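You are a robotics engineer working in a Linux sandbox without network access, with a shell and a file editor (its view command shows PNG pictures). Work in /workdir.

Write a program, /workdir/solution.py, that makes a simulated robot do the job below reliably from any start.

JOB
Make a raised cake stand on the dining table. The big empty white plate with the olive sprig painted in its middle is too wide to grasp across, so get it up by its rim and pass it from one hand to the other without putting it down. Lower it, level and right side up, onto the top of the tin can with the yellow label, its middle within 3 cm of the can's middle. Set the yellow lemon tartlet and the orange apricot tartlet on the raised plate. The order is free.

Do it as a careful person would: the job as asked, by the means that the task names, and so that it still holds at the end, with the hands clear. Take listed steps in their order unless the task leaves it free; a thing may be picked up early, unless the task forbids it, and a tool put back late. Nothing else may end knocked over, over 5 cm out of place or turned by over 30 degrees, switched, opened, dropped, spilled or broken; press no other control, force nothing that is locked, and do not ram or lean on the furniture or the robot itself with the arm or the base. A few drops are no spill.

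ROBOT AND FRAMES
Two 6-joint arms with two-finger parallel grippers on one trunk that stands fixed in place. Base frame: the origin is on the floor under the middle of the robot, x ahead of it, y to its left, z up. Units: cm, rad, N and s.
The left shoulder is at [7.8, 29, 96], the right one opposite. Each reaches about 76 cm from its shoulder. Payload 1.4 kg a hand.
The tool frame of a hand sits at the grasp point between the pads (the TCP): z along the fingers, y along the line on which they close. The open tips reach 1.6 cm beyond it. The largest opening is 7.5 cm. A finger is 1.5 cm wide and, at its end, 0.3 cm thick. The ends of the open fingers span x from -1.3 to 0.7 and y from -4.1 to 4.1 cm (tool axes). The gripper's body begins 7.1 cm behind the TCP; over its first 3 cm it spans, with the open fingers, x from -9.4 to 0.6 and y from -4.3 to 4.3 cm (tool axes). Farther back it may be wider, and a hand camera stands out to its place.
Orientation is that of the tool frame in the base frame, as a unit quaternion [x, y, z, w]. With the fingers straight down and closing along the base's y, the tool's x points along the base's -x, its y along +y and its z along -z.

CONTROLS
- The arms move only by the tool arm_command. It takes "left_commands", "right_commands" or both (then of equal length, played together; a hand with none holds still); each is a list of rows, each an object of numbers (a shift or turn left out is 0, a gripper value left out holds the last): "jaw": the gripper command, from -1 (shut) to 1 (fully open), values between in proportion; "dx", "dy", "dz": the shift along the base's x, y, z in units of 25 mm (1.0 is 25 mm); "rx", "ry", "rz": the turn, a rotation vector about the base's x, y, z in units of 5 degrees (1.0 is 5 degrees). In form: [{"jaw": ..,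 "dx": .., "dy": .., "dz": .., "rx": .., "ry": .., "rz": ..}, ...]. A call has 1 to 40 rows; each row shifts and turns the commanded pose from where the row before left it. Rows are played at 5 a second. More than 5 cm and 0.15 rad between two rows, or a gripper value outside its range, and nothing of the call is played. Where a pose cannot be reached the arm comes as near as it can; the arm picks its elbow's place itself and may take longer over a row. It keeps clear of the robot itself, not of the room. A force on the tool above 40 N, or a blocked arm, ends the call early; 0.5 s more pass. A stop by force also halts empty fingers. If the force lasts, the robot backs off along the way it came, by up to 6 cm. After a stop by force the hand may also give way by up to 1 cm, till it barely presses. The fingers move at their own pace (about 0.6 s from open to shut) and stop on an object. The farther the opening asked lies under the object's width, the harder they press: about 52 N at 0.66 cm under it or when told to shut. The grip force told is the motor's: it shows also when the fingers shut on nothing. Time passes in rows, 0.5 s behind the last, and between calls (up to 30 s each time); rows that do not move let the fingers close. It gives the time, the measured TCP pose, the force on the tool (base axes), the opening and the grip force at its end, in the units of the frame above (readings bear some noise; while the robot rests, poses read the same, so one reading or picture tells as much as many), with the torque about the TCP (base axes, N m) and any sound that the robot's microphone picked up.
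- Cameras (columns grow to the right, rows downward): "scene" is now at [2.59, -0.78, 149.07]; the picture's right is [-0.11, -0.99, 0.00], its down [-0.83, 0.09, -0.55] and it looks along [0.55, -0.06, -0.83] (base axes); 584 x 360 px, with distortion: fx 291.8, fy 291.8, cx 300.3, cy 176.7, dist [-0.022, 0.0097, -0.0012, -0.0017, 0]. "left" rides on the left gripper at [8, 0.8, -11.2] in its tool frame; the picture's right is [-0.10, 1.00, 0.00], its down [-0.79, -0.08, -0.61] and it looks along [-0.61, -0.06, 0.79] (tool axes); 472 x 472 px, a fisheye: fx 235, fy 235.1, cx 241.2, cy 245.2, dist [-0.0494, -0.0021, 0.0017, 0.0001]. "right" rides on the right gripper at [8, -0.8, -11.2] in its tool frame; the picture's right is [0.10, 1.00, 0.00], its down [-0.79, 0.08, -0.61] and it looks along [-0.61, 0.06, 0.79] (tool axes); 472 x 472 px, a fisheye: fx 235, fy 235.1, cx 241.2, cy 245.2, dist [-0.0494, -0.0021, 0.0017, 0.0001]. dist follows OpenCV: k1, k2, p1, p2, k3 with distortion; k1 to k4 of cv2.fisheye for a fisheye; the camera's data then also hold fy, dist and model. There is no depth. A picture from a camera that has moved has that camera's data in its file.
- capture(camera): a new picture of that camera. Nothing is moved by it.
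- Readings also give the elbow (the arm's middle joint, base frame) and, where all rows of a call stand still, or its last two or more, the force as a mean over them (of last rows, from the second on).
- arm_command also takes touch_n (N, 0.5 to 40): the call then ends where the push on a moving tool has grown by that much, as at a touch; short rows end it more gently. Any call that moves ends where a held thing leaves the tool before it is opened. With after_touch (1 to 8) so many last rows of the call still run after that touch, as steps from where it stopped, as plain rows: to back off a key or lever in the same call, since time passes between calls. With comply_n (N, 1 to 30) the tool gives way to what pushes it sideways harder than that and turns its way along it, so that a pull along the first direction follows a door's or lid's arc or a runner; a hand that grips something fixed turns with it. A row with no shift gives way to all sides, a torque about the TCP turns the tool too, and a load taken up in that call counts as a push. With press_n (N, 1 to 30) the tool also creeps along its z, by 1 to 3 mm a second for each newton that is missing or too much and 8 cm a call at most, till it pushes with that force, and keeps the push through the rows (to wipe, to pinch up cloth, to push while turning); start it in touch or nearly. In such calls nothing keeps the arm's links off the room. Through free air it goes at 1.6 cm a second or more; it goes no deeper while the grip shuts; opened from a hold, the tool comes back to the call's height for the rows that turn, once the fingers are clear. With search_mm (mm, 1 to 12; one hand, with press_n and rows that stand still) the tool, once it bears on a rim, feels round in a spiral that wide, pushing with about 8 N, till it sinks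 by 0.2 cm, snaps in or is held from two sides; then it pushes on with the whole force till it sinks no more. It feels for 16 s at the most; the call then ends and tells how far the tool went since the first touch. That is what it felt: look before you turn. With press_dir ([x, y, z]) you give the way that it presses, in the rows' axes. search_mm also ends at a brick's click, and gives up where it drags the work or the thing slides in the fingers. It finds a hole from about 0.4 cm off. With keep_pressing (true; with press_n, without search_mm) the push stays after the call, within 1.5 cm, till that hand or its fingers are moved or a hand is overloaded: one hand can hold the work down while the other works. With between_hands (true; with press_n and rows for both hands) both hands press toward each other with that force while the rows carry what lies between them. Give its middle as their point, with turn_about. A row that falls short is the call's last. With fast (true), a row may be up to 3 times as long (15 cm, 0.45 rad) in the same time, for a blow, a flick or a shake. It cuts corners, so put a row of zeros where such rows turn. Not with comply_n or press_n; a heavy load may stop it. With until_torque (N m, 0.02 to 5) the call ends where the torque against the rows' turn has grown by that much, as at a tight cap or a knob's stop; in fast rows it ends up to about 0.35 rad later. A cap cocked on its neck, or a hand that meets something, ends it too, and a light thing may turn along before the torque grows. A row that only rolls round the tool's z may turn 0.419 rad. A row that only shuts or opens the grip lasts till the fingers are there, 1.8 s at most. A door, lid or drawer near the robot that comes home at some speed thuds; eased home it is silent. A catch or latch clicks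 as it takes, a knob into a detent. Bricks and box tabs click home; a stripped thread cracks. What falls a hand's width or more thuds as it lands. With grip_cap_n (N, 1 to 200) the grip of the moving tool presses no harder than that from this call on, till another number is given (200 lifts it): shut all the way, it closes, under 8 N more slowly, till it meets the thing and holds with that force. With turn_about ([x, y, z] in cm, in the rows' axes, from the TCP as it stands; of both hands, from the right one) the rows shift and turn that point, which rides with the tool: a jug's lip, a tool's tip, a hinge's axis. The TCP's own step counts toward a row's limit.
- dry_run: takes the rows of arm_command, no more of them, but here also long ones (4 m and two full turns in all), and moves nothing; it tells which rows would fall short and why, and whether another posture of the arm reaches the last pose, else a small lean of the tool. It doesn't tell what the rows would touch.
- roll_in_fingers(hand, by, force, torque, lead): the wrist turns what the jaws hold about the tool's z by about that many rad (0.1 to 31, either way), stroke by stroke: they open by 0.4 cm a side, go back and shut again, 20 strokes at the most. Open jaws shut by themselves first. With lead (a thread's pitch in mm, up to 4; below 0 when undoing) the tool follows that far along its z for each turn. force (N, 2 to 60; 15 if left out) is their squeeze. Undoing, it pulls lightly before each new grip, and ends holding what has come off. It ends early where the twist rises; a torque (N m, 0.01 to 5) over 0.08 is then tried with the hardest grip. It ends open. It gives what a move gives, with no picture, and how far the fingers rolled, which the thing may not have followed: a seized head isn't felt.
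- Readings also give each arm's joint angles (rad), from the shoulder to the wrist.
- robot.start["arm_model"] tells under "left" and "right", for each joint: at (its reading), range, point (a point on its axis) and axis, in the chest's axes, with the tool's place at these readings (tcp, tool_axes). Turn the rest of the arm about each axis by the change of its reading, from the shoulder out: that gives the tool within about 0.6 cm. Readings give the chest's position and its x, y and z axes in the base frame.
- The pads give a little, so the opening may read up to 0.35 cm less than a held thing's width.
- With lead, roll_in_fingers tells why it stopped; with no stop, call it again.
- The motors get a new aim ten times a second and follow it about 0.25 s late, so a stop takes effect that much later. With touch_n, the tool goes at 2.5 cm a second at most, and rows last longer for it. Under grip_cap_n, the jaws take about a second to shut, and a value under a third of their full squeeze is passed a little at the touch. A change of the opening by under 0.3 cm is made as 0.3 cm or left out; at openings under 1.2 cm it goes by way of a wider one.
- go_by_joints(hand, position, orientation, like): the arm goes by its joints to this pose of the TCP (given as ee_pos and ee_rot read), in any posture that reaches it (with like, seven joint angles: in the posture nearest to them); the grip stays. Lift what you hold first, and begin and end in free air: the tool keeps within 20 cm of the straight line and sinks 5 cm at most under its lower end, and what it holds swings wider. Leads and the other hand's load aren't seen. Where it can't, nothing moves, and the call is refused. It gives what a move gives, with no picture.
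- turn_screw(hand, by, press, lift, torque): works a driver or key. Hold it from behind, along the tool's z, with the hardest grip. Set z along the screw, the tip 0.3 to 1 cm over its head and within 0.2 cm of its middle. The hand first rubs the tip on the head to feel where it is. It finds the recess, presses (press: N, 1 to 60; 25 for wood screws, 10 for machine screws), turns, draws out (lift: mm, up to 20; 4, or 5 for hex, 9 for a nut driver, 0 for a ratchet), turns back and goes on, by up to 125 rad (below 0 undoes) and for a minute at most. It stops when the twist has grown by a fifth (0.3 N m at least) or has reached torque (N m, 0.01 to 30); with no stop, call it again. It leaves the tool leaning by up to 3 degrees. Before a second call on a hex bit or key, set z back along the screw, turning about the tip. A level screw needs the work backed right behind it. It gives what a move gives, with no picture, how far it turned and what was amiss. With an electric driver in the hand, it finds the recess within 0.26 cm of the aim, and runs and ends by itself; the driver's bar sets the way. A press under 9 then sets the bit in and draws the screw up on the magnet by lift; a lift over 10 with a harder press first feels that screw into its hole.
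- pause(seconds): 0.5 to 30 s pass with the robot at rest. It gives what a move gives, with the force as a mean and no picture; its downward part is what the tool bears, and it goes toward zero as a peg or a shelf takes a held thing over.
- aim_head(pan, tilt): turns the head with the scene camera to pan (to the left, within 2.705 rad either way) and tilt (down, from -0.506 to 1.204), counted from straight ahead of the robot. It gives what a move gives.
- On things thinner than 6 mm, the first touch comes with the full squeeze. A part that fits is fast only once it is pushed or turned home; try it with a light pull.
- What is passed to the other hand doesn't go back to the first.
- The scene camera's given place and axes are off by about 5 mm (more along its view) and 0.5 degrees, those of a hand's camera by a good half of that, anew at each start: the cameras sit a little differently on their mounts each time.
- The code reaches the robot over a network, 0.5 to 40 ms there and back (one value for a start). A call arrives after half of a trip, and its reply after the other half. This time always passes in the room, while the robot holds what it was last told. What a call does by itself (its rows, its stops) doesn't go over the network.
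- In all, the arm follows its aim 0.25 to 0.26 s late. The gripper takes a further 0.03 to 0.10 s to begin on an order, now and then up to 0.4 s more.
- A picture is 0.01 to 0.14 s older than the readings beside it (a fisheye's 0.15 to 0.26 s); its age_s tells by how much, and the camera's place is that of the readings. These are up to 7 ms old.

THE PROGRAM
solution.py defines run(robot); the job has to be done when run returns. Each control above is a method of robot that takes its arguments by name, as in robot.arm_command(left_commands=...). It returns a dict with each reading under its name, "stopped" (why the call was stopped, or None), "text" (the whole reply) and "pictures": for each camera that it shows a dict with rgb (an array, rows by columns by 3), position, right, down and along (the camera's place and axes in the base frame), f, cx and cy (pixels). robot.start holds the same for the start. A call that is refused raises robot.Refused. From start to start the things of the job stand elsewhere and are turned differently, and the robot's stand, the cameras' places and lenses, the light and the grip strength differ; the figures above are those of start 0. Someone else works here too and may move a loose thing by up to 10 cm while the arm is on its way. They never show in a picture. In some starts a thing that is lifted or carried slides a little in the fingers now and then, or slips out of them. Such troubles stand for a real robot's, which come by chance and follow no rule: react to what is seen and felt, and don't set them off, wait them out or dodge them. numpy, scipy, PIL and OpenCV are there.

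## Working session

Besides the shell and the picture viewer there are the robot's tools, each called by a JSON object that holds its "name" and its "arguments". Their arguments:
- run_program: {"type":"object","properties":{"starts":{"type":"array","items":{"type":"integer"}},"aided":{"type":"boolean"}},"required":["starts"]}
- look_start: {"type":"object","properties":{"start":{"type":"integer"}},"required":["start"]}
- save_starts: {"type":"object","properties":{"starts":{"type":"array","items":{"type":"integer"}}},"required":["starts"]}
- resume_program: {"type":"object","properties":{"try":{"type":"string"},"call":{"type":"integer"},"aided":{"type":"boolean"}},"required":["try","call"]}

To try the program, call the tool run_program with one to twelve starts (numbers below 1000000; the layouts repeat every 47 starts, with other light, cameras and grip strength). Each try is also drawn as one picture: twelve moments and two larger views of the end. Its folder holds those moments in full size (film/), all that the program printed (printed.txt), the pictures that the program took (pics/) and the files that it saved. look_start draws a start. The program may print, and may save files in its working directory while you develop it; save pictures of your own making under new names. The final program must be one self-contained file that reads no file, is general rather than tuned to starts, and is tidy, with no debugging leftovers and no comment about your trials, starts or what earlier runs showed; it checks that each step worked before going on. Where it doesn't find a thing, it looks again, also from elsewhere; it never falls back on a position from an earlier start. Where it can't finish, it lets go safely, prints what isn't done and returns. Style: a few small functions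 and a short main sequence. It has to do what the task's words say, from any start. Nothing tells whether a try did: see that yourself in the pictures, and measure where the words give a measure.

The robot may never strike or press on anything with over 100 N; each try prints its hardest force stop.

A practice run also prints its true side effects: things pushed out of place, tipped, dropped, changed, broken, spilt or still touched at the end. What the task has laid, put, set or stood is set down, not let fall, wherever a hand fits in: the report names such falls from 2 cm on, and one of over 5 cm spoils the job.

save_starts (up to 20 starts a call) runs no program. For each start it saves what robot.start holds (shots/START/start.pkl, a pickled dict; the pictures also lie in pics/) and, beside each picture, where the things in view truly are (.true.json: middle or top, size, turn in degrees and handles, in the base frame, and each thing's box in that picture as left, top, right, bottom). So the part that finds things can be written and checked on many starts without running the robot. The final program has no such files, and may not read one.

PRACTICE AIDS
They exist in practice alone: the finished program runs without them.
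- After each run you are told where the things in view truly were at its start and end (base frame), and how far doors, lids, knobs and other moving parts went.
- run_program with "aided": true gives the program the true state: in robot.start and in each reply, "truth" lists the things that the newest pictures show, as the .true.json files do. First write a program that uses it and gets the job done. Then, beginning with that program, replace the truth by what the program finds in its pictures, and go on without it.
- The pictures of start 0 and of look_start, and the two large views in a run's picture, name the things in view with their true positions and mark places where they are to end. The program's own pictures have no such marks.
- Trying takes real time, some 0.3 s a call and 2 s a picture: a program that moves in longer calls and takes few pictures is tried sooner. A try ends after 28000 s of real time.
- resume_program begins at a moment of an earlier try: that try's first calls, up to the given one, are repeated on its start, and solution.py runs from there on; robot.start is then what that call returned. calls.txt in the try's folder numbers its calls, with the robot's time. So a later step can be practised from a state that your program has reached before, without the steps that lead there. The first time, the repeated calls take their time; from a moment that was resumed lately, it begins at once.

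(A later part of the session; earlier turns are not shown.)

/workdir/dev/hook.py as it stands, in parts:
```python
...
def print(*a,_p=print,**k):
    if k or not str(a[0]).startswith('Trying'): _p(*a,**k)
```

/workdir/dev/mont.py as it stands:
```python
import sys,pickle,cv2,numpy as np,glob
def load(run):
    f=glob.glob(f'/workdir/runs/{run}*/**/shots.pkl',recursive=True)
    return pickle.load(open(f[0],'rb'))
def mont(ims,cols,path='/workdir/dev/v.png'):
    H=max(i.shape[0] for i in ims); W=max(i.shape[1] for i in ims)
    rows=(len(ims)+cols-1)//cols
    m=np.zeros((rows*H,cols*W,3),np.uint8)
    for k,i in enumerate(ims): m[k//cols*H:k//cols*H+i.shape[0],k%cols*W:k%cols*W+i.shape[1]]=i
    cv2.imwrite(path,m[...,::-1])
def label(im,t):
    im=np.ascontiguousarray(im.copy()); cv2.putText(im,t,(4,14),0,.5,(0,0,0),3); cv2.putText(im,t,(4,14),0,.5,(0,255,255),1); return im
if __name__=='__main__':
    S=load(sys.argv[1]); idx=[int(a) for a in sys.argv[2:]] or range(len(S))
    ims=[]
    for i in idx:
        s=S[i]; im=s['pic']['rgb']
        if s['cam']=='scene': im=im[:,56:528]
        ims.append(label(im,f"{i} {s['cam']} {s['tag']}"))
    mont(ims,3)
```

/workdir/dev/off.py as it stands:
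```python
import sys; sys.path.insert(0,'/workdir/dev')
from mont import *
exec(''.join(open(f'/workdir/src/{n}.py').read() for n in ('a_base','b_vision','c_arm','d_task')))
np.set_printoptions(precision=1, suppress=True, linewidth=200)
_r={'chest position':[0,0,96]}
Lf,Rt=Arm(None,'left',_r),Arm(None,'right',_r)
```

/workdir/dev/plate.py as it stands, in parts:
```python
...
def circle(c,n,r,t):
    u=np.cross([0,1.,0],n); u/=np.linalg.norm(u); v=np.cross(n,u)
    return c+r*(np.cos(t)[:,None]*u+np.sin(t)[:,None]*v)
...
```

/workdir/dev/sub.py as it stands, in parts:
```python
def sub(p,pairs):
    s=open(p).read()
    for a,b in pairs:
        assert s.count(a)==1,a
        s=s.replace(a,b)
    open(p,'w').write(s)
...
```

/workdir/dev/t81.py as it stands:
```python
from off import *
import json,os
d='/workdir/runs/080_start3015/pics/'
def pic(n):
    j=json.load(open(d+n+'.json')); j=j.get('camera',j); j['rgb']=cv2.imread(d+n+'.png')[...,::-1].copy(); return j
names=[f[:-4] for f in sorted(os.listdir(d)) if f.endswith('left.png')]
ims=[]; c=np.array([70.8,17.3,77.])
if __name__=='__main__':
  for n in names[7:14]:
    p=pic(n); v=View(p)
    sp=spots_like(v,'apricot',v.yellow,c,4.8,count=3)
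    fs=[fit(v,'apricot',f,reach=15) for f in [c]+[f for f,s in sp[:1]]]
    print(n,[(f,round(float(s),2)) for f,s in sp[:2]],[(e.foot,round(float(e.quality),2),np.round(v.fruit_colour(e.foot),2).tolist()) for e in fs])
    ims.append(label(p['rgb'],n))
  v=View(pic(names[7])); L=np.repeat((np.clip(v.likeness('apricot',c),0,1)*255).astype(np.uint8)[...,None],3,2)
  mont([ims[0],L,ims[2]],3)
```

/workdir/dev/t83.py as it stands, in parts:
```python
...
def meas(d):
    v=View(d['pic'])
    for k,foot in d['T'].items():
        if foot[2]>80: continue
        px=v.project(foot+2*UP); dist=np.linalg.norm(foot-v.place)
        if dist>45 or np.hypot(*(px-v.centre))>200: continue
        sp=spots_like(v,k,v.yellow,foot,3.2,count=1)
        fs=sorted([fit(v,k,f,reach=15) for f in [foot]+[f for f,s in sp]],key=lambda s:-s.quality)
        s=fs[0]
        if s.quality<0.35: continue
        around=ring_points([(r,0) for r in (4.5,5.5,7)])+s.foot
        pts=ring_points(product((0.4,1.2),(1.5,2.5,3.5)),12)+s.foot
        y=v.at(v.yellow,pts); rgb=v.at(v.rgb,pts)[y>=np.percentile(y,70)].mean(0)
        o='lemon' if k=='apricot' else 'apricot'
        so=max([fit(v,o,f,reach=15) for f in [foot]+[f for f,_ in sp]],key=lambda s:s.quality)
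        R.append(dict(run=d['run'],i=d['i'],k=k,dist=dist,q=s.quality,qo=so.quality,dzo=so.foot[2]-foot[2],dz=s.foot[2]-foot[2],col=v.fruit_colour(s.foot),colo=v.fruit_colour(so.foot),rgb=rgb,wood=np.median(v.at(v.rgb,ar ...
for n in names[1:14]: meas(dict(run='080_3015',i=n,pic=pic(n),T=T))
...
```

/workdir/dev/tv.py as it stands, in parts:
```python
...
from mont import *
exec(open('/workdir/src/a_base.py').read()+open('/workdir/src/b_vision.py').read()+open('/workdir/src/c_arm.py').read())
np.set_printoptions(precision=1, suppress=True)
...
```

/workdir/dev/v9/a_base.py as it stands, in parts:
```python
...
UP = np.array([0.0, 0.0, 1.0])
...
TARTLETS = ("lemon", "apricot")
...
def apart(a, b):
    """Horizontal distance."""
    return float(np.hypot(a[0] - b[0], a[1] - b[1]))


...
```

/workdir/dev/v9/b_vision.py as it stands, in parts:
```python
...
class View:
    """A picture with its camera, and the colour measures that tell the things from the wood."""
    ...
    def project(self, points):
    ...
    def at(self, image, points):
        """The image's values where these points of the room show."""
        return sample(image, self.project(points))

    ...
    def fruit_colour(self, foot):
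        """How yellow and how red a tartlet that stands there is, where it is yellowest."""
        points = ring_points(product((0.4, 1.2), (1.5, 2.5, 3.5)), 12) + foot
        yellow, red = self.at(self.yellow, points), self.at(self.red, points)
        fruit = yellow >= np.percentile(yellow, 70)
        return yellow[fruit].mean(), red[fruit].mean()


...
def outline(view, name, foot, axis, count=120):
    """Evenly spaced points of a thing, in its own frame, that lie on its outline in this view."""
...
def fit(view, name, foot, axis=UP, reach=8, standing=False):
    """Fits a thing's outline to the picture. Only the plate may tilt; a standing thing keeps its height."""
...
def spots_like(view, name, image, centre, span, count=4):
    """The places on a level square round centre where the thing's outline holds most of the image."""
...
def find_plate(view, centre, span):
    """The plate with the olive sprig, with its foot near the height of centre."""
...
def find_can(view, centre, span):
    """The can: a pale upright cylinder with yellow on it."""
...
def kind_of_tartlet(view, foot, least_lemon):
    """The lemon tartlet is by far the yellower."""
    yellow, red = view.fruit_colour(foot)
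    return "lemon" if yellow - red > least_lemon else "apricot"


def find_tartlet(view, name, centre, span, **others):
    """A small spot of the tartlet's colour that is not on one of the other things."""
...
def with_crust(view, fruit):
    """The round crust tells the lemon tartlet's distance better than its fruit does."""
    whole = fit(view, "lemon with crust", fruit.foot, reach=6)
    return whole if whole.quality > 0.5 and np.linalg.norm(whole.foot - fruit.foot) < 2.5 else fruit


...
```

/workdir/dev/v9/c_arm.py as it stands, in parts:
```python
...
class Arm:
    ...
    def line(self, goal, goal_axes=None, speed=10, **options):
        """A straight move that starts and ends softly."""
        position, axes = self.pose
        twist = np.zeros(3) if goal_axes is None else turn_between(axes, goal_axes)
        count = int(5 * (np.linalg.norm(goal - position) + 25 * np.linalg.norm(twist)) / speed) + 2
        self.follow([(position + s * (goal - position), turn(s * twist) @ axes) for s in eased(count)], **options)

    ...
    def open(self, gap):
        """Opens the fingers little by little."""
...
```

View /workdir/dev/v.png

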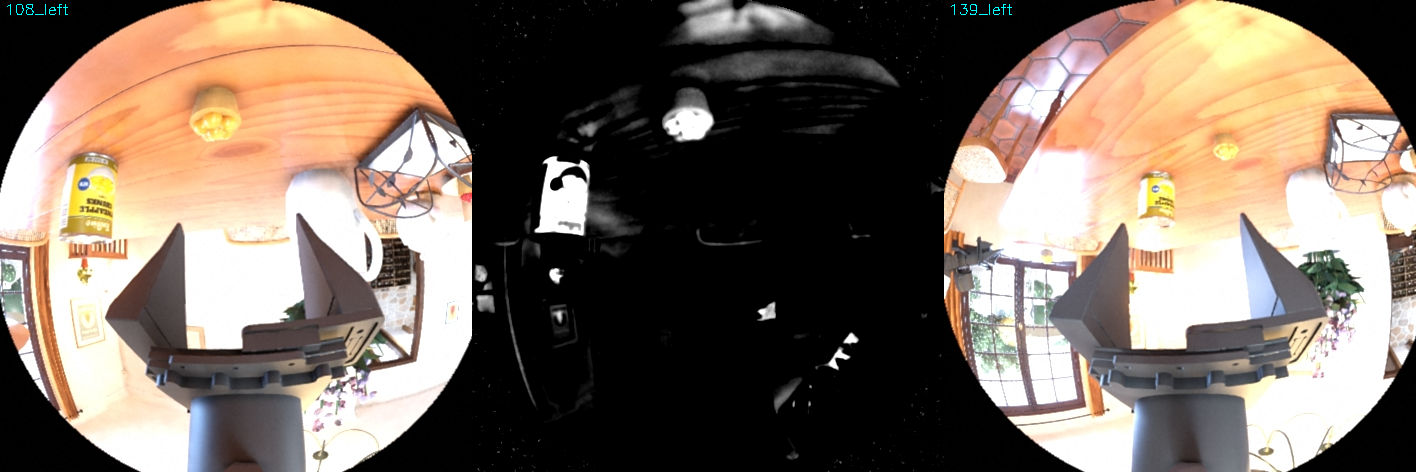

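```bash
cd /workdir/dev && cat > sc.py <<'E'
import numpy as np,cv2
from mont import mont
def scatter(groups,title,W=470,H=400):
    im=np.full((H,W,3),255,np.uint8); P=np.vstack([np.array(g) for g,c in groups if len(g)]); lo,hi=P.min(0),P.max(0); sp=hi-lo+1e-9
    to=lambda p:(int(45+(p[0]-lo[0])/sp[0]*(W-60)),int(H-25-(p[1]-lo[1])/sp[1]*(H-50)))
    for t in np.linspace(0,1,6):
        p=lo+t*sp; x,y=to(p)
        cv2.line(im,(x,25),(x,H-25),(220,220,220)); cv2.line(im,(45,y),(W-15,y),(220,220,220))
        cv2.putText(im,f'{p[0]:.2f}',(x-18,H-8),0,.4,(0,0,0)); cv2.putText(im,f'{p[1]:.2f}',(0,y+4),0,.4,(0,0,0))
    for g,c in groups:
        for p in g: cv2.circle(im,to(p),2,c,-1)
    cv2.putText(im,title,(50,16),0,.5,(0,0,0)); return im
E
cat > t84.py <<'E'
import pickle
from sc import *
R=pickle.load(open('/tmp/col.pkl','rb'))
def P(fn,t): return scatter([([fn(r) for r in R if r['k']==k and ('3015' in r['run'])==s],c) for k,s,c in (('lemon',False,(0,160,0)),('apricot',False,(255,0,0)),('lemon',True,(0,0,255)),('apricot',True,(0,0,0)))],t)
mont([P(lambda r:r['col'],'yellow vs red'),P(lambda r:(r['wood'][0],r['col'][0]-r['col'][1]),'woodR vs y-r'),
P(lambda r:(r['col'][0]-r['gy'],r['col'][1]-r['gr']),'relative'),P(lambda r:(r['rgb'][1],r['col'][0]-r['col'][1]),'G vs y-r'),
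P(lambda r:(r['q'],r['qo']),'q vs other'),P(lambda r:(r['colo'][0]-r['colo'][1],r['qo']),'other fit: y-r vs q')],3)
E
python3 t84.py
```

```text
(no output)
```

View /workdir/dev/v.png

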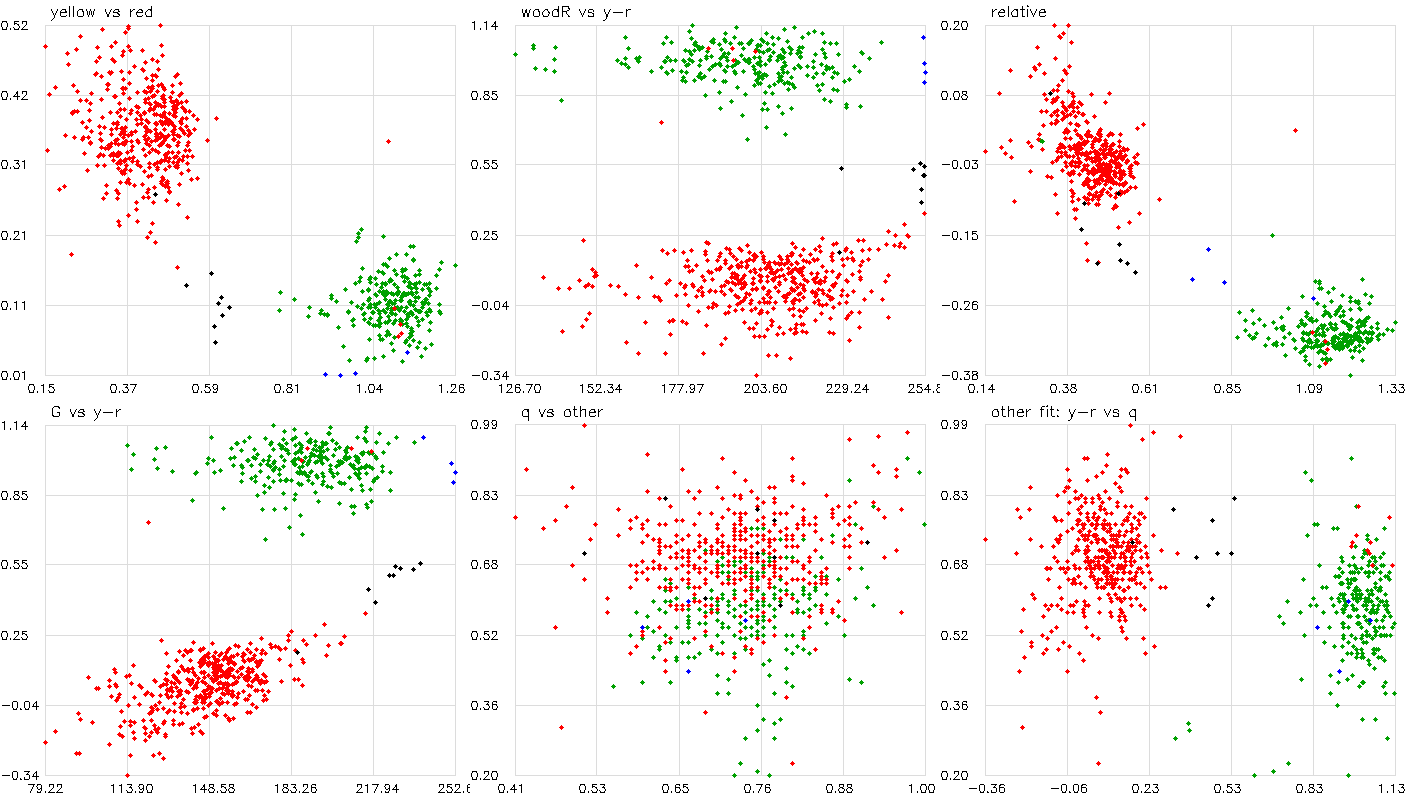

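```bash
cd /workdir/dev && sed -i "s/R.append(dict(run=d\['run'\]/R.append(dict(err=s.foot-foot,burnt=(v.at(v.light,pts)[y>=np.percentile(y,70)]>248).mean(),run=d['run']/" t83.py && python3 t83.py >/dev/null && cat > t85.py <<'E'
import pickle
from sc import *
R=pickle.load(open('/tmp/col.pkl','rb'))
def P(fn,t): return scatter([([fn(r) for r in R if r['k']==k and ('3015' in r['run'])==s],c) for k,s,c in (('lemon',False,(0,160,0)),('apricot',False,(255,0,0)),('lemon',True,(0,0,255)),('apricot',True,(0,0,0)))],t)
from t81 import *
ims=[P(lambda r:(r['burnt'],r['col'][0]-r['col'][1]),'burnt vs y-r')]
c=np.array([54.9,26.6,76.5])
for n in ('042_left','046_left','063_left','067_left'):
    p=pic(n); v=View(p); s=find_tartlet(v,'lemon',c,4.8); f=fit(v,'lemon',c,reach=15); w=fit(v,'lemon with crust',f.foot,reach=6)
    print(n,s.foot,f.foot,round(f.quality,2),w.foot,round(w.quality,2))
    px=v.project(s.foot+1.5*UP).astype(int); K=4
    im=cv2.resize(p['rgb'],None,fx=K,fy=K)
    for nm,e,col in (('lemon',f,(255,0,0)),('lemon with crust',w,(0,0,255))):
        for q in v.project(outline(v,nm,e.foot,UP)+e.foot): cv2.circle(im,(int((q[0]+.5)*K),int((q[1]+.5)*K)),1,col,-1)
    ims.append(label(im[max(px[1]*K-200,0):px[1]*K+200,px[0]*K-235:px[0]*K+235],n))
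mont(ims,3)
E
python3 t85.py; sed -n 36,75p /workdir/runs/080_start3015/calls.txt | cut -c1-260
```

```text
042_left [55.4 26.5 76.3] [55.4 26.5 76.3] 0.59 [55.5 26.6 76.5] 0.46
046_left [56.8 26.2 75.9] [56.8 26.2 75.9] 0.66 [55.5 26.2 76.5] 0.41
063_left [54.5 27.  76. ] [54.5 27.  76. ] 0.65 [54.4 27.1 76.6] 0.48
067_left [54.3 26.7 76.6] [54.2 26.7 76.6] 0.72 [54.3 26.7 76.6] 0.69
36 48.5 s arm_command
37 48.5 s capture
38 50.7 s arm_command
39 51.8 s arm_command
40 51.9 s capture
41 54.5 s arm_command
42 55.8 s arm_command
43 63.2 s arm_command
44 64.7 s pause
45 67.0 s arm_command
46 71.6 s arm_command
47 76.3 s arm_command
48 76.3 s capture
49 76.5 s capture
50 76.8 s capture
51 76.9 s capture
52 82.2 s arm_command
53 83.9 s arm_command
54 83.9 s capture
55 86.1 s arm_command
56 87.2 s arm_command
57 87.3 s capture
58 89.5 s arm_command
59 90.6 s arm_command
60 95.5 s arm_command
61 95.6 s capture
62 99.0 s arm_command
63 102.5 s arm_command
64 102.6 s capture
65 105.2 s arm_command
66 105.2 s capture
67 107.6 s arm_command
68 107.7 s capture
69 107.8 s capture
70 110.3 s arm_command
71 111.5 s arm_command
72 111.5 s capture
73 114.0 s arm_command
74 115.2 s arm_command
75 117.3 s arm_command
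```

View /workdir/dev/v.png

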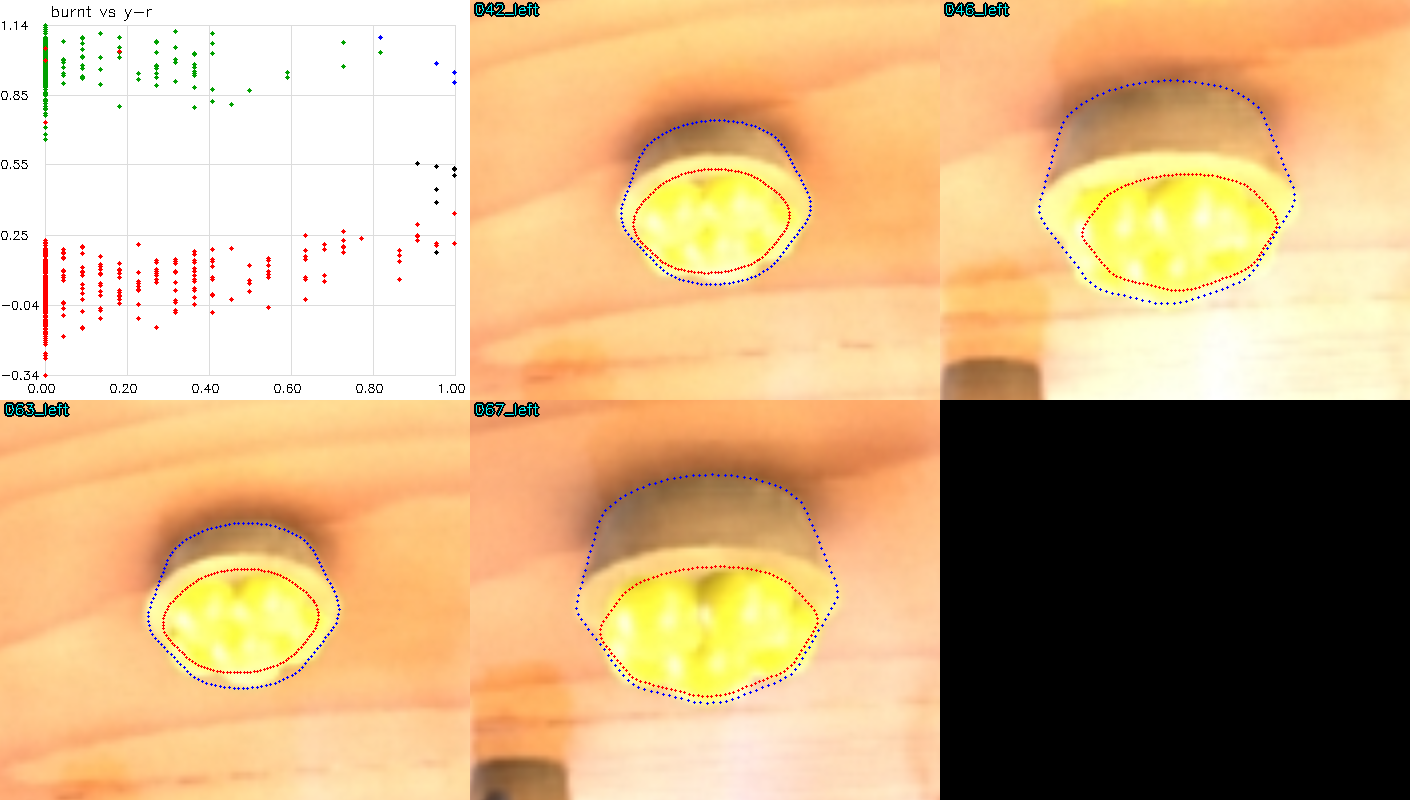

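```bash
cd /workdir/dev && cat > t86.py <<'E'
from off import *
D=pickle.load(open('/tmp/tart.pkl','rb'))
seen={}; ims=[]; Q=[]
for d in D:
    st=d['run'].split('start')[1]
    if seen.setdefault(st,d['run'])!=d['run'] or 'lemon' not in d['T']: continue
    v=View(d['pic']); c=d['T']['lemon']; px=v.project(c+1.5*UP)
    if c[2]>80 or np.linalg.norm(c-v.place)>24 or abs(px[0]-240)>60: continue
    sp=spots_like(v,'lemon',v.yellow,c,3.2,count=1)
    f=max([fit(v,'lemon',x,reach=15) for x in [c]+[x for x,s in sp]],key=lambda s:s.quality)
    if f.quality<.35: continue
    w=fit(v,'lemon with crust',f.foot,reach=6); Q.append(w.quality)
    dd=lambda e:round(float(np.linalg.norm(e.foot-v.place)-np.linalg.norm(c-v.place)),1)
    if w.quality<=0.52:
        print(d['run'],d['i'],'fruit',dd(f),round(f.quality,2),'crust',dd(w),round(w.quality,2))
        px=v.project(f.foot+1.5*UP).astype(int); K=3
        im=cv2.resize(d['pic']['rgb'],None,fx=K,fy=K)
        for nm,e,col in (('lemon',f,(255,0,0)),('lemon with crust',w,(0,0,255))):
            for q in v.project(outline(v,nm,e.foot,UP)+e.foot): cv2.circle(im,(int((q[0]+.5)*K),int((q[1]+.5)*K)),1,col,-1)
        ims.append(label(im[max(px[1]*K-120,0):px[1]*K+120,px[0]*K-120:px[0]*K+120],f'{w.quality:.2f}'))
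print(len(Q),np.percentile(Q,[0,5,10,25,50]).round(2).tolist())
mont(ims[:24],6)
E
python3 t86.py
```

```text
218 [0.6, 0.66, 0.68, 0.74, 0.8]Traceback (most recent call last):
  File "/workdir/dev/t86.py", line 22, in <module>
    mont(ims[:24],6)
    ~~~~^^^^^^^^^^^^
  File "/workdir/dev/mont.py", line 6, in mont
    H=max(i.shape[0] for i in ims); W=max(i.shape[1] for i in ims)
ValueError: max() iterable argument is empty
```

View /workdir/dev/v.png

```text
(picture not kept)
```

```bash
cd /workdir && PYTHONPATH=dev python3 - <<'E'
from sub import sub
sub('src/b_vision.py',[
('''        """How yellow and how red a tartlet that stands there is, where it is yellowest."""''',
 '''        """How yellow, how red and how overexposed a tartlet that stands there is, where it is yellowest."""'''),
('''        return yellow[fruit].mean(), red[fruit].mean()''',
 '''        return yellow[fruit].mean(), red[fruit].mean(), np.mean(self.at(self.light, points)[fruit] > 248)'''),
('''    """The lemon tartlet is by far the yellower."""
    yellow, red = view.fruit_colour(foot)
    return "lemon" if yellow - red > least_lemon else "apricot"''',
 '''    """The lemon tartlet is by far the yellower, though orange looks yellower too where it is overexposed."""
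    yellow, red, overexposed = view.fruit_colour(foot)
    return "lemon" if yellow - red - 0.3 * overexposed ** 2 > least_lemon else "apricot"'''),
('whole.quality > 0.5 and','whole.quality > 0.35 and'),
])
E
cd dev; cat > t87.py <<'E'
from off import *
import json,os
R=[]
for st in sorted(os.listdir('/workdir/shots'),key=int):
    if len(sys.argv)>1 and not int(sys.argv[1])<=int(st)<=int(sys.argv[2]): continue
    S=pickle.load(open(f'/workdir/shots/{st}/start.pkl','rb'))
    tr=json.load(open(f'/workdir/shots/{st}/pics/000_scene.true.json'))['things']
    T={t['name'][:3]:np.array(t['centre'])-[0,0,t['size'][2]/2] for t in tr if t['name'][:3] in('din','can','lem','apr')}
    v=View(S['pictures']['scene'])
    p=find_plate(v,np.array([55,-10,76.]),50); z=p.foot[2] if p else 76.5
    c=find_can(v,np.array([60,0,z]),38)
    F=dict(din=p,can=c,**{n[:3]:find_tartlet(v,n,np.array([58,8,z]),36,can=c,plate=p) for n in TARTLETS})
    o=''
    for k,s in F.items():
        e=None if not s or k not in T else apart(s.foot,T[k])
        o+=f' {k} '+('hid' if k not in T and not s else 'MISS' if not s else 'EXTRA' if k not in T else f'{e:.1f}'+(' BAD' if e>2.5 else ''))
    cols={k:np.round(v.fruit_colour(F[k].foot if F[k] else T[k]),2).tolist() for k in('lem','apr') if k in T}
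    print(st,o,'med',int(np.median(v.light)),{k:[round(x,2) for x in c] for k,c in cols.items()},flush=True)
E
time python3 t87.py
```

```text
0  din 0.7 can 0.4 lem 1.4 apr 1.8 med 191 {'lem': [0.74, 0.11, 0.0], 'apr': [0.33, 0.37, 0.0]}
1  din 1.6 can MISS lem 2.0 apr MISS med 165 {'lem': [0.75, 0.06, 0.0], 'apr': [-0.09, 0.05, 0.0]}
2  din 0.4 can 0.3 lem 0.5 apr 0.8 med 176 {'lem': [0.99, 0.09, 0.0], 'apr': [0.37, 0.32, 0.0]}
3  din 1.2 can MISS lem 2.0 apr 14.6 BAD med 170 {'lem': [0.68, 0.08, 0.0], 'apr': [0.57, 0.18, 0.0]}
4  din 0.6 can 1.0 lem 1.1 apr 1.0 med 168 {'lem': [0.85, 0.1, 0.0], 'apr': [0.32, 0.34, 0.0]}
5  din 0.6 can 0.6 lem 1.2 apr 0.8 med 164 {'lem': [0.8, 0.11, 0.0], 'apr': [0.25, 0.39, 0.0]}
6  din 0.4 can 0.6 lem 0.8 apr 1.7 med 214 {'lem': [1.01, 0.13, 0.0], 'apr': [0.43, 0.36, 0.23]}
7  din 0.3 can 0.6 lem MISS apr 25.2 BAD med 201 {'lem': [-0.13, 0.05, 0.0], 'apr': [0.2, 0.17, 1.0]}
8  din 0.7 can MISS lem 29.1 BAD apr 40.7 BAD med 198 {'lem': [1.1, 0.16, 0.0], 'apr': [-0.06, 0.0, 0.0]}
9  din 1.1 can 1.1 lem 1.1 apr MISS med 177 {'lem': [0.92, 0.01, 0.0], 'apr': [0.23, 0.17, 0.0]}
10  din 1.0 can 1.1 lem 2.0 apr 1.0 med 174 {'lem': [0.74, 0.13, 0.0], 'apr': [0.29, 0.2, 0.14]}
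11  din 0.7 can 0.6 lem MISS apr 1.1 med 191 {'lem': [0.05, 0.18, 0.0], 'apr': [0.37, 0.34, 0.09]}
12  din 0.5 can 0.3 lem MISS apr MISS med 195 {'lem': [-0.04, 0.2, 0.0], 'apr': [-0.11, -0.07, 0.0]}
13  din 0.3 can 0.3 lem 1.4 apr 2.3 med 194 {'lem': [0.66, 0.07, 0.18], 'apr': [0.28, 0.28, 0.91]}
14  din 0.8 can 0.8 lem MISS apr 37.2 BAD med 150 {'lem': [-0.04, 0.14, 0.0], 'apr': [-0.09, 0.04, 0.0]}
15  din 0.8 can 0.6 lem MISS apr 0.6 med 175 {'lem': [-0.11, 0.03, 0.0], 'apr': [0.3, 0.14, 0.64]}
16  din 0.6 can 0.5 lem MISS apr 39.5 BAD med 182 {'lem': [0.04, 0.17, 0.0], 'apr': [-0.09, 0.03, 0.0]}
17  din 0.6 can 0.6 lem MISS apr MISS med 192 {'lem': [0.18, 0.14, 0.0], 'apr': [0.03, 0.16, 0.0]}
18  din 0.6 can 0.7 lem 0.5 apr MISS med 169 {'lem': [0.69, 0.09, 0.0], 'apr': [-0.14, 0.13, 0.0]}
19  din 1.1 can 1.0 lem 0.8 apr 1.8 med 230 {'lem': [0.99, 0.0, 1.0], 'apr': [0.56, 0.12, 0.68]}
20  din 0.4 can 0.6 lem MISS apr 0.9 med 180 {'lem': [-0.06, 0.17, 0.0], 'apr': [0.31, 0.32, 0.32]}
21  din 1.3 can 1.3 lem 1.2 apr 2.1 med 197 {'lem': [0.88, 0.1, 0.18], 'apr': [0.32, 0.22, 0.73]}
22  din 0.6 can 0.5 lem MISS apr 13.9 BAD med 202 {'lem': [-0.07, 0.18, 0.0], 'apr': [0.25, 0.14, 1.0]}
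23  din 0.6 can 0.5 lem 0.8 apr 29.5 BAD med 189 {'lem': [0.87, 0.08, 0.0], 'apr': [0.16, 0.25, 0.0]}
24  din 1.5 can 1.5 lem 0.8 apr MISS med 177 {'lem': [0.91, 0.11, 0.0], 'apr': [0.02, 0.2, 0.0]}
25  din 1.1 can 0.9 lem MISS apr MISS med 169 {'lem': [-0.03, 0.21, 0.0], 'apr': [-0.13, 0.04, 0.0]}
26  din 0.5 can 0.3 lem MISS apr 31.9 BAD med 163 {'lem': [0.01, 0.18, 0.0], 'apr': [-0.11, 0.04, 0.0]}
27  din 0.7 can 0.4 lem MISS apr 36.1 BAD med 191 {'lem': [-0.1, 0.05, 0.0], 'apr': [0.12, 0.21, 0.0]}
28  din 1.0 can 1.2 lem MISS apr 44.2 BAD med 176 {'lem': [0.0, -0.0, 0.0], 'apr': [-0.03, -0.04, 0.0]}
29  din 0.9 can 0.6 lem MISS apr 20.4 BAD med 178 {'lem': [0.21, 0.19, 0.0], 'apr': [0.45, 0.27, 0.0]}
30  din 0.9 can 1.0 lem MISS apr 1.2 med 164 {'lem': [0.0, 0.2, 0.0], 'apr': [0.31, 0.43, 0.0]}
31  din 0.7 can MISS lem MISS apr 18.3 BAD med 150 {'lem': [-0.14, -0.11, 0.0], 'apr': [0.57, 0.13, 0.0]}
32  din 0.7 can 1.0 lem 1.2 apr MISS med 166 {'lem': [0.7, 0.11, 0.0], 'apr': [-0.12, 0.0, 0.0]}
33  din 0.4 can 0.2 lem MISS apr 22.2 BAD med 176 {'lem': [0.68, 0.12, 0.18], 'apr': [0.68, 0.11, 0.5]}
34  din 0.4 can 0.1 lem MISS apr 9.5 BAD med 189 {'lem': [0.1, 0.22, 0.0], 'apr': [0.32, 0.2, 0.0]}
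35  din 0.3 can 0.1 lem 0.1 apr 41.6 BAD med 194 {'lem': [0.65, 0.14, 0.0], 'apr': [-0.06, 0.06, 0.0]}
36  din 1.0 can 0.8 lem 1.1 apr MISS med 176 {'lem': [0.91, 0.08, 0.0], 'apr': [-0.06, -0.06, 0.0]}
37  din 0.2 can 0.1 lem MISS apr 21.9 BAD med 202 {'lem': [0.59, 0.08, 0.18], 'apr': [0.56, 0.08, 0.0]}
38  din 1.1 can 1.7 lem MISS apr 40.6 BAD med 169 {'lem': [0.05, 0.17, 0.0], 'apr': [-0.06, 0.05, 0.0]}
39  din 0.6 can 0.9 lem 0.5 apr 1.6 med 168 {'lem': [0.7, 0.14, 0.0], 'apr': [0.32, 0.36, 0.0]}
40  din 1.1 can 0.9 lem 0.5 apr 38.8 BAD med 192 {'lem': [0.86, 0.13, 0.0], 'apr': [-0.14, 0.12, 0.0]}
41  din 1.1 can 0.8 lem MISS apr 38.5 BAD med 191 {'lem': [-0.03, 0.02, 0.0], 'apr': [-0.05, 0.02, 0.0]}
42  din 0.8 can 0.9 lem 1.6 apr 11.6 BAD med 191 {'lem': [0.79, 0.08, 0.0], 'apr': [0.16, 0.23, 0.0]}
43  din 0.7 can 0.5 lem 1.1 apr MISS med 162 {'lem': [1.04, 0.08, 0.0], 'apr': [-0.09, -0.01, 0.0]}
44  din 0.9 can 1.3 lem 1.8 apr 1.4 med 162 {'lem': [0.74, 0.08, 0.0], 'apr': [0.31, 0.32, 0.0]}
45  din 0.9 can 1.8 lem MISS apr 40.5 BAD med 179 {'lem': [-0.01, 0.21, 0.0], 'apr': [-0.11, 0.04, 0.0]}
46  din 1.0 can 0.9 lem MISS apr 1.1 med 191 {'lem': [-0.1, -0.05, 0.0], 'apr': [0.32, 0.2, 0.68]}
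3015  din 1.0 can 1.1 lem MISS apr 1.4 med 163 {'lem': [-0.14, 0.03, 0.0], 'apr': [0.3, 0.3, 0.0]}
5001  din 1.4 can 1.4 lem 2.0 apr 0.8 med 170 {'lem': [0.96, 0.13, 0.0], 'apr': [0.37, 0.45, 0.0]}
5002  din 0.7 can 0.7 lem MISS apr 0.9 med 167 {'lem': [-0.11, 0.04, 0.0], 'apr': [0.31, 0.22, 0.09]}
5003  din 1.2 can 0.9 lem MISS apr 23.1 BAD med 193 {'lem': [0.5, 0.14, 0.0], 'apr': [0.53, 0.13, 0.0]}
5004  din 0.4 can 0.6 lem MISS apr 19.6 BAD med 188 {'lem': [0.33, 0.18, 0.05], 'apr': [0.51, 0.12, 0.23]}
5005  din 0.3 can 0.7 lem 0.6 apr MISS med 198 {'lem': [0.81, 0.07, 0.0], 'apr': [-0.08, 0.03, 0.0]}
5006  din 0.5 can 0.4 lem MISS apr 20.6 BAD med 182 {'lem': [-0.05, 0.15, 0.0], 'apr': [0.14, 0.24, 0.0]}
5007  din 1.4 can 1.3 lem MISS apr MISS med 154 {'lem': [0.04, 0.21, 0.0], 'apr': [-0.13, 0.07, 0.0]}
5008  din 1.5 can 1.9 lem 2.0 apr 19.5 BAD med 192 {'lem': [0.8, 0.11, 0.0], 'apr': [0.14, 0.23, 0.05]}
5009  din 0.8 can 1.3 lem MISS apr 1.4 med 159 {'lem': [0.05, 0.21, 0.0], 'apr': [0.25, 0.26, 0.0]}
5010  din 1.1 can 1.0 lem 1.6 apr 46.1 BAD med 173 {'lem': [0.65, 0.09, 0.0], 'apr': [-0.06, 0.02, 0.0]}
5011  din 0.9 can 0.8 lem MISS apr 15.3 BAD med 183 {'lem': [0.11, 0.08, 0.0], 'apr': [0.2, 0.22, 0.0]}
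5012  din 0.3 can 0.2 lem MISS apr 0.6 med 190 {'lem': [-0.13, 0.01, 0.0], 'apr': [0.35, 0.35, 0.0]}
5013  din 0.2 can MISS lem 38.1 BAD apr 0.9 med 145 {'lem': [0.89, 0.15, 0.0], 'apr': [0.34, 0.36, 0.0]}
5014  din 1.2 can 1.4 lem 0.6 apr MISS med 193 {'lem': [0.87, 0.09, 0.0], 'apr': [-0.08, 0.01, 0.0]}
5015  din 0.7 can 0.4 lem 0.8 apr 37.4 BAD med 190 {'lem': [0.72, 0.04, 0.0], 'apr': [-0.07, 0.06, 0.0]}
5016  din 0.8 can 1.0 lem MISS apr 9.5 BAD med 160 {'lem': [0.44, 0.08, 0.05], 'apr': [0.47, 0.1, 0.0]}
5017  din 0.3 can 0.5 lem 0.9 apr 41.6 BAD med 182 {'lem': [0.77, 0.15, 0.0], 'apr': [-0.11, 0.11, 0.0]}
5018  din 0.7 can 0.5 lem 1.1 apr 17.4 BAD med 194 {'lem': [0.9, 0.09, 0.0], 'apr': [0.17, 0.21, 0.05]}
5019  din 1.0 can MISS lem 21.8 BAD apr MISS med 190 {'lem': [0.86, 0.12, 0.0], 'apr': [-0.11, -0.03, 0.0]}
real	0m19.219s
user	0m17.251s
sys	0m2.370s
```

{"name": "save_starts", "arguments": {"starts": [5020,5021,5022,5023,5024,5025,5026,5027,5028,5029,5030,5031,5032,5033,5034,5035,5036,5037,5038,5039]}}

```text
shots/5020: start.pkl, pics/000_scene.true.json, pics/000_right.true.json, pics/000_left.true.json
shots/5021: start.pkl, pics/000_scene.true.json, pics/000_right.true.json, pics/000_left.true.json
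shots/5022: start.pkl, pics/000_scene.true.json, pics/000_right.true.json, pics/000_left.true.json
shots/5023: start.pkl, pics/000_scene.true.json, pics/000_right.true.json, pics/000_left.true.json
shots/5024: start.pkl, pics/000_scene.true.json, pics/000_right.true.json, pics/000_left.true.json
shots/5025: start.pkl, pics/000_scene.true.json, pics/000_right.true.json, pics/000_left.true.json
shots/5026: start.pkl, pics/000_scene.true.json, pics/000_right.true.json, pics/000_left.true.json
shots/5027: start.pkl, pics/000_scene.true.json, pics/000_right.true.json, pics/000_left.true.json
shots/5028: start.pkl, pics/000_scene.true.json, pics/000_right.true.json, pics/000_left.true.json
shots/5029: start.pkl, pics/000_scene.true.json, pics/000_right.true.json, pics/000_left.true.json
shots/5030: start.pkl, pics/000_scene.true.json, pics/000_right.true.json, pics/000_left.true.json
shots/5031: start.pkl, pics/000_scene.true.json, pics/000_right.true.json, pics/000_left.true.json
shots/5032: start.pkl, pics/000_scene.true.json, pics/000_right.true.json, pics/000_left.true.json
shots/5033: start.pkl, pics/000_scene.true.json, pics/000_right.true.json, pics/000_left.true.json
shots/5034: start.pkl, pics/000_scene.true.json, pics/000_right.true.json, pics/000_left.true.json
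shots/5035: start.pkl, pics/000_scene.true.json, pics/000_right.true.json, pics/000_left.true.json
shots/5036: start.pkl, pics/000_scene.true.json, pics/000_right.true.json, pics/000_left.true.json
shots/5037: start.pkl, pics/000_scene.true.json, pics/000_right.true.json, pics/000_left.true.json
shots/5038: start.pkl, pics/000_scene.true.json, pics/000_right.true.json, pics/000_left.true.json
shots/5039: start.pkl, pics/000_scene.true.json, pics/000_right.true.json, pics/000_left.true.json
```

```bash
cd /workdir/dev && cat > t88.py <<'E'
from off import *
from sc import *
R=[]; seen=set()
for f in sorted(glob.glob('/workdir/runs/*/shots.pkl'),reverse=True):
    run=f.split('/')[-2]
    if int(run[:3])<30: continue
    try: S=pickle.load(open(f,'rb'))
    except Exception as e: continue
    for i,s in enumerate(S):
        if s['cam']!='scene' or not s.get('truth'): continue
        t0=s['tag'].split()[1].split(':')[0]
        if t0 not in('tartlets_on_table','serve','place_tartlet','shortcomings'): continue
        T={t['name'].split()[0]:np.array(t['centre'])-[0,0,t['size'][2]/2] for t in s['truth'] if 'tartlet' in t['name'] and t.get('tilt',0)<5}
        v=None
        for k,foot in T.items():
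            key=(run.split('start')[1],k,foot[2]>80,t0)
            if key in seen or (foot[2]<80)!=(t0=='tartlets_on_table'): continue
            seen.add(key); v=v or View(s['pic'])
            (p,sc),=spots_like(v,k if foot[2]<80 else 'apricot',v.yellow,foot,3.2,count=1)
            if sc>0.12: R.append(dict(run=run,i=i,k=k,up=foot[2]>80,sc=sc,col=v.fruit_colour(p)))
pickle.dump(R,open('/tmp/scol.pkl','wb'))
def P(fn,t,up): return scatter([([fn(r) for r in R if r['k']==k and r['up']==up],c) for k,c in (('lemon',(0,160,0)),('apricot',(255,0,0)))],t)
mont([P(fn,t+' up=%d'%up,up) for up in (False,True) for fn,t in ((lambda r:(r['col'][2],r['col'][0]-r['col'][1]),'burnt vs y-r'),(lambda r:(r['col'][2],r['col'][0]-r['col'][1]-.3*r['col'][2]**2),'corrected'),(lambda r:(r['sc'],r['col'][0]),'score vs yellow'))],3)
E
time python3 t88.py
```

```text
Traceback (most recent call last):
  File "/workdir/dev/t88.py", line 19, in <module>
    (p,sc),=spots_like(v,k if foot[2]<80 else 'apricot',v.yellow,foot,3.2,count=1)
            ~~~~~~~~~~^^^^^^^^^^^^^^^^^^^^^^^^^^^^^^^^^^^^^^^^^^^^^^^^^^^^^^^^^^^^
  File "<string>", line 208, in spots_like
KeyError: 'strawberry'

real	0m0.524s
user	0m0.580s
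sys	0m0.076s
```

View /workdir/dev/v.png

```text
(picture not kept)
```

```bash
cd /workdir/dev && sed -i "s/if 'tartlet' in t\['name'\] and/if t['name'] in ('lemon tartlet','apricot tartlet') and/" t88.py && time python3 t88.py
```

```text
Traceback (most recent call last):
  File "/workdir/dev/t88.py", line 11, in <module>
    t0=s['tag'].split()[1].split(':')[0]
       ~~~~~~~~~~~~~~~~^^^
IndexError: list index out of range

real	0m9.774s
user	0m6.641s
sys	0m2.665s
```

```bash
cd /workdir/dev && sed -i "s/s\['tag'\].split()\[1\]/s['tag'].split()[-1]/" t88.py && time python3 t88.py
```

```text
real	0m9.966s
user	0m8.102s
sys	0m1.496s
```

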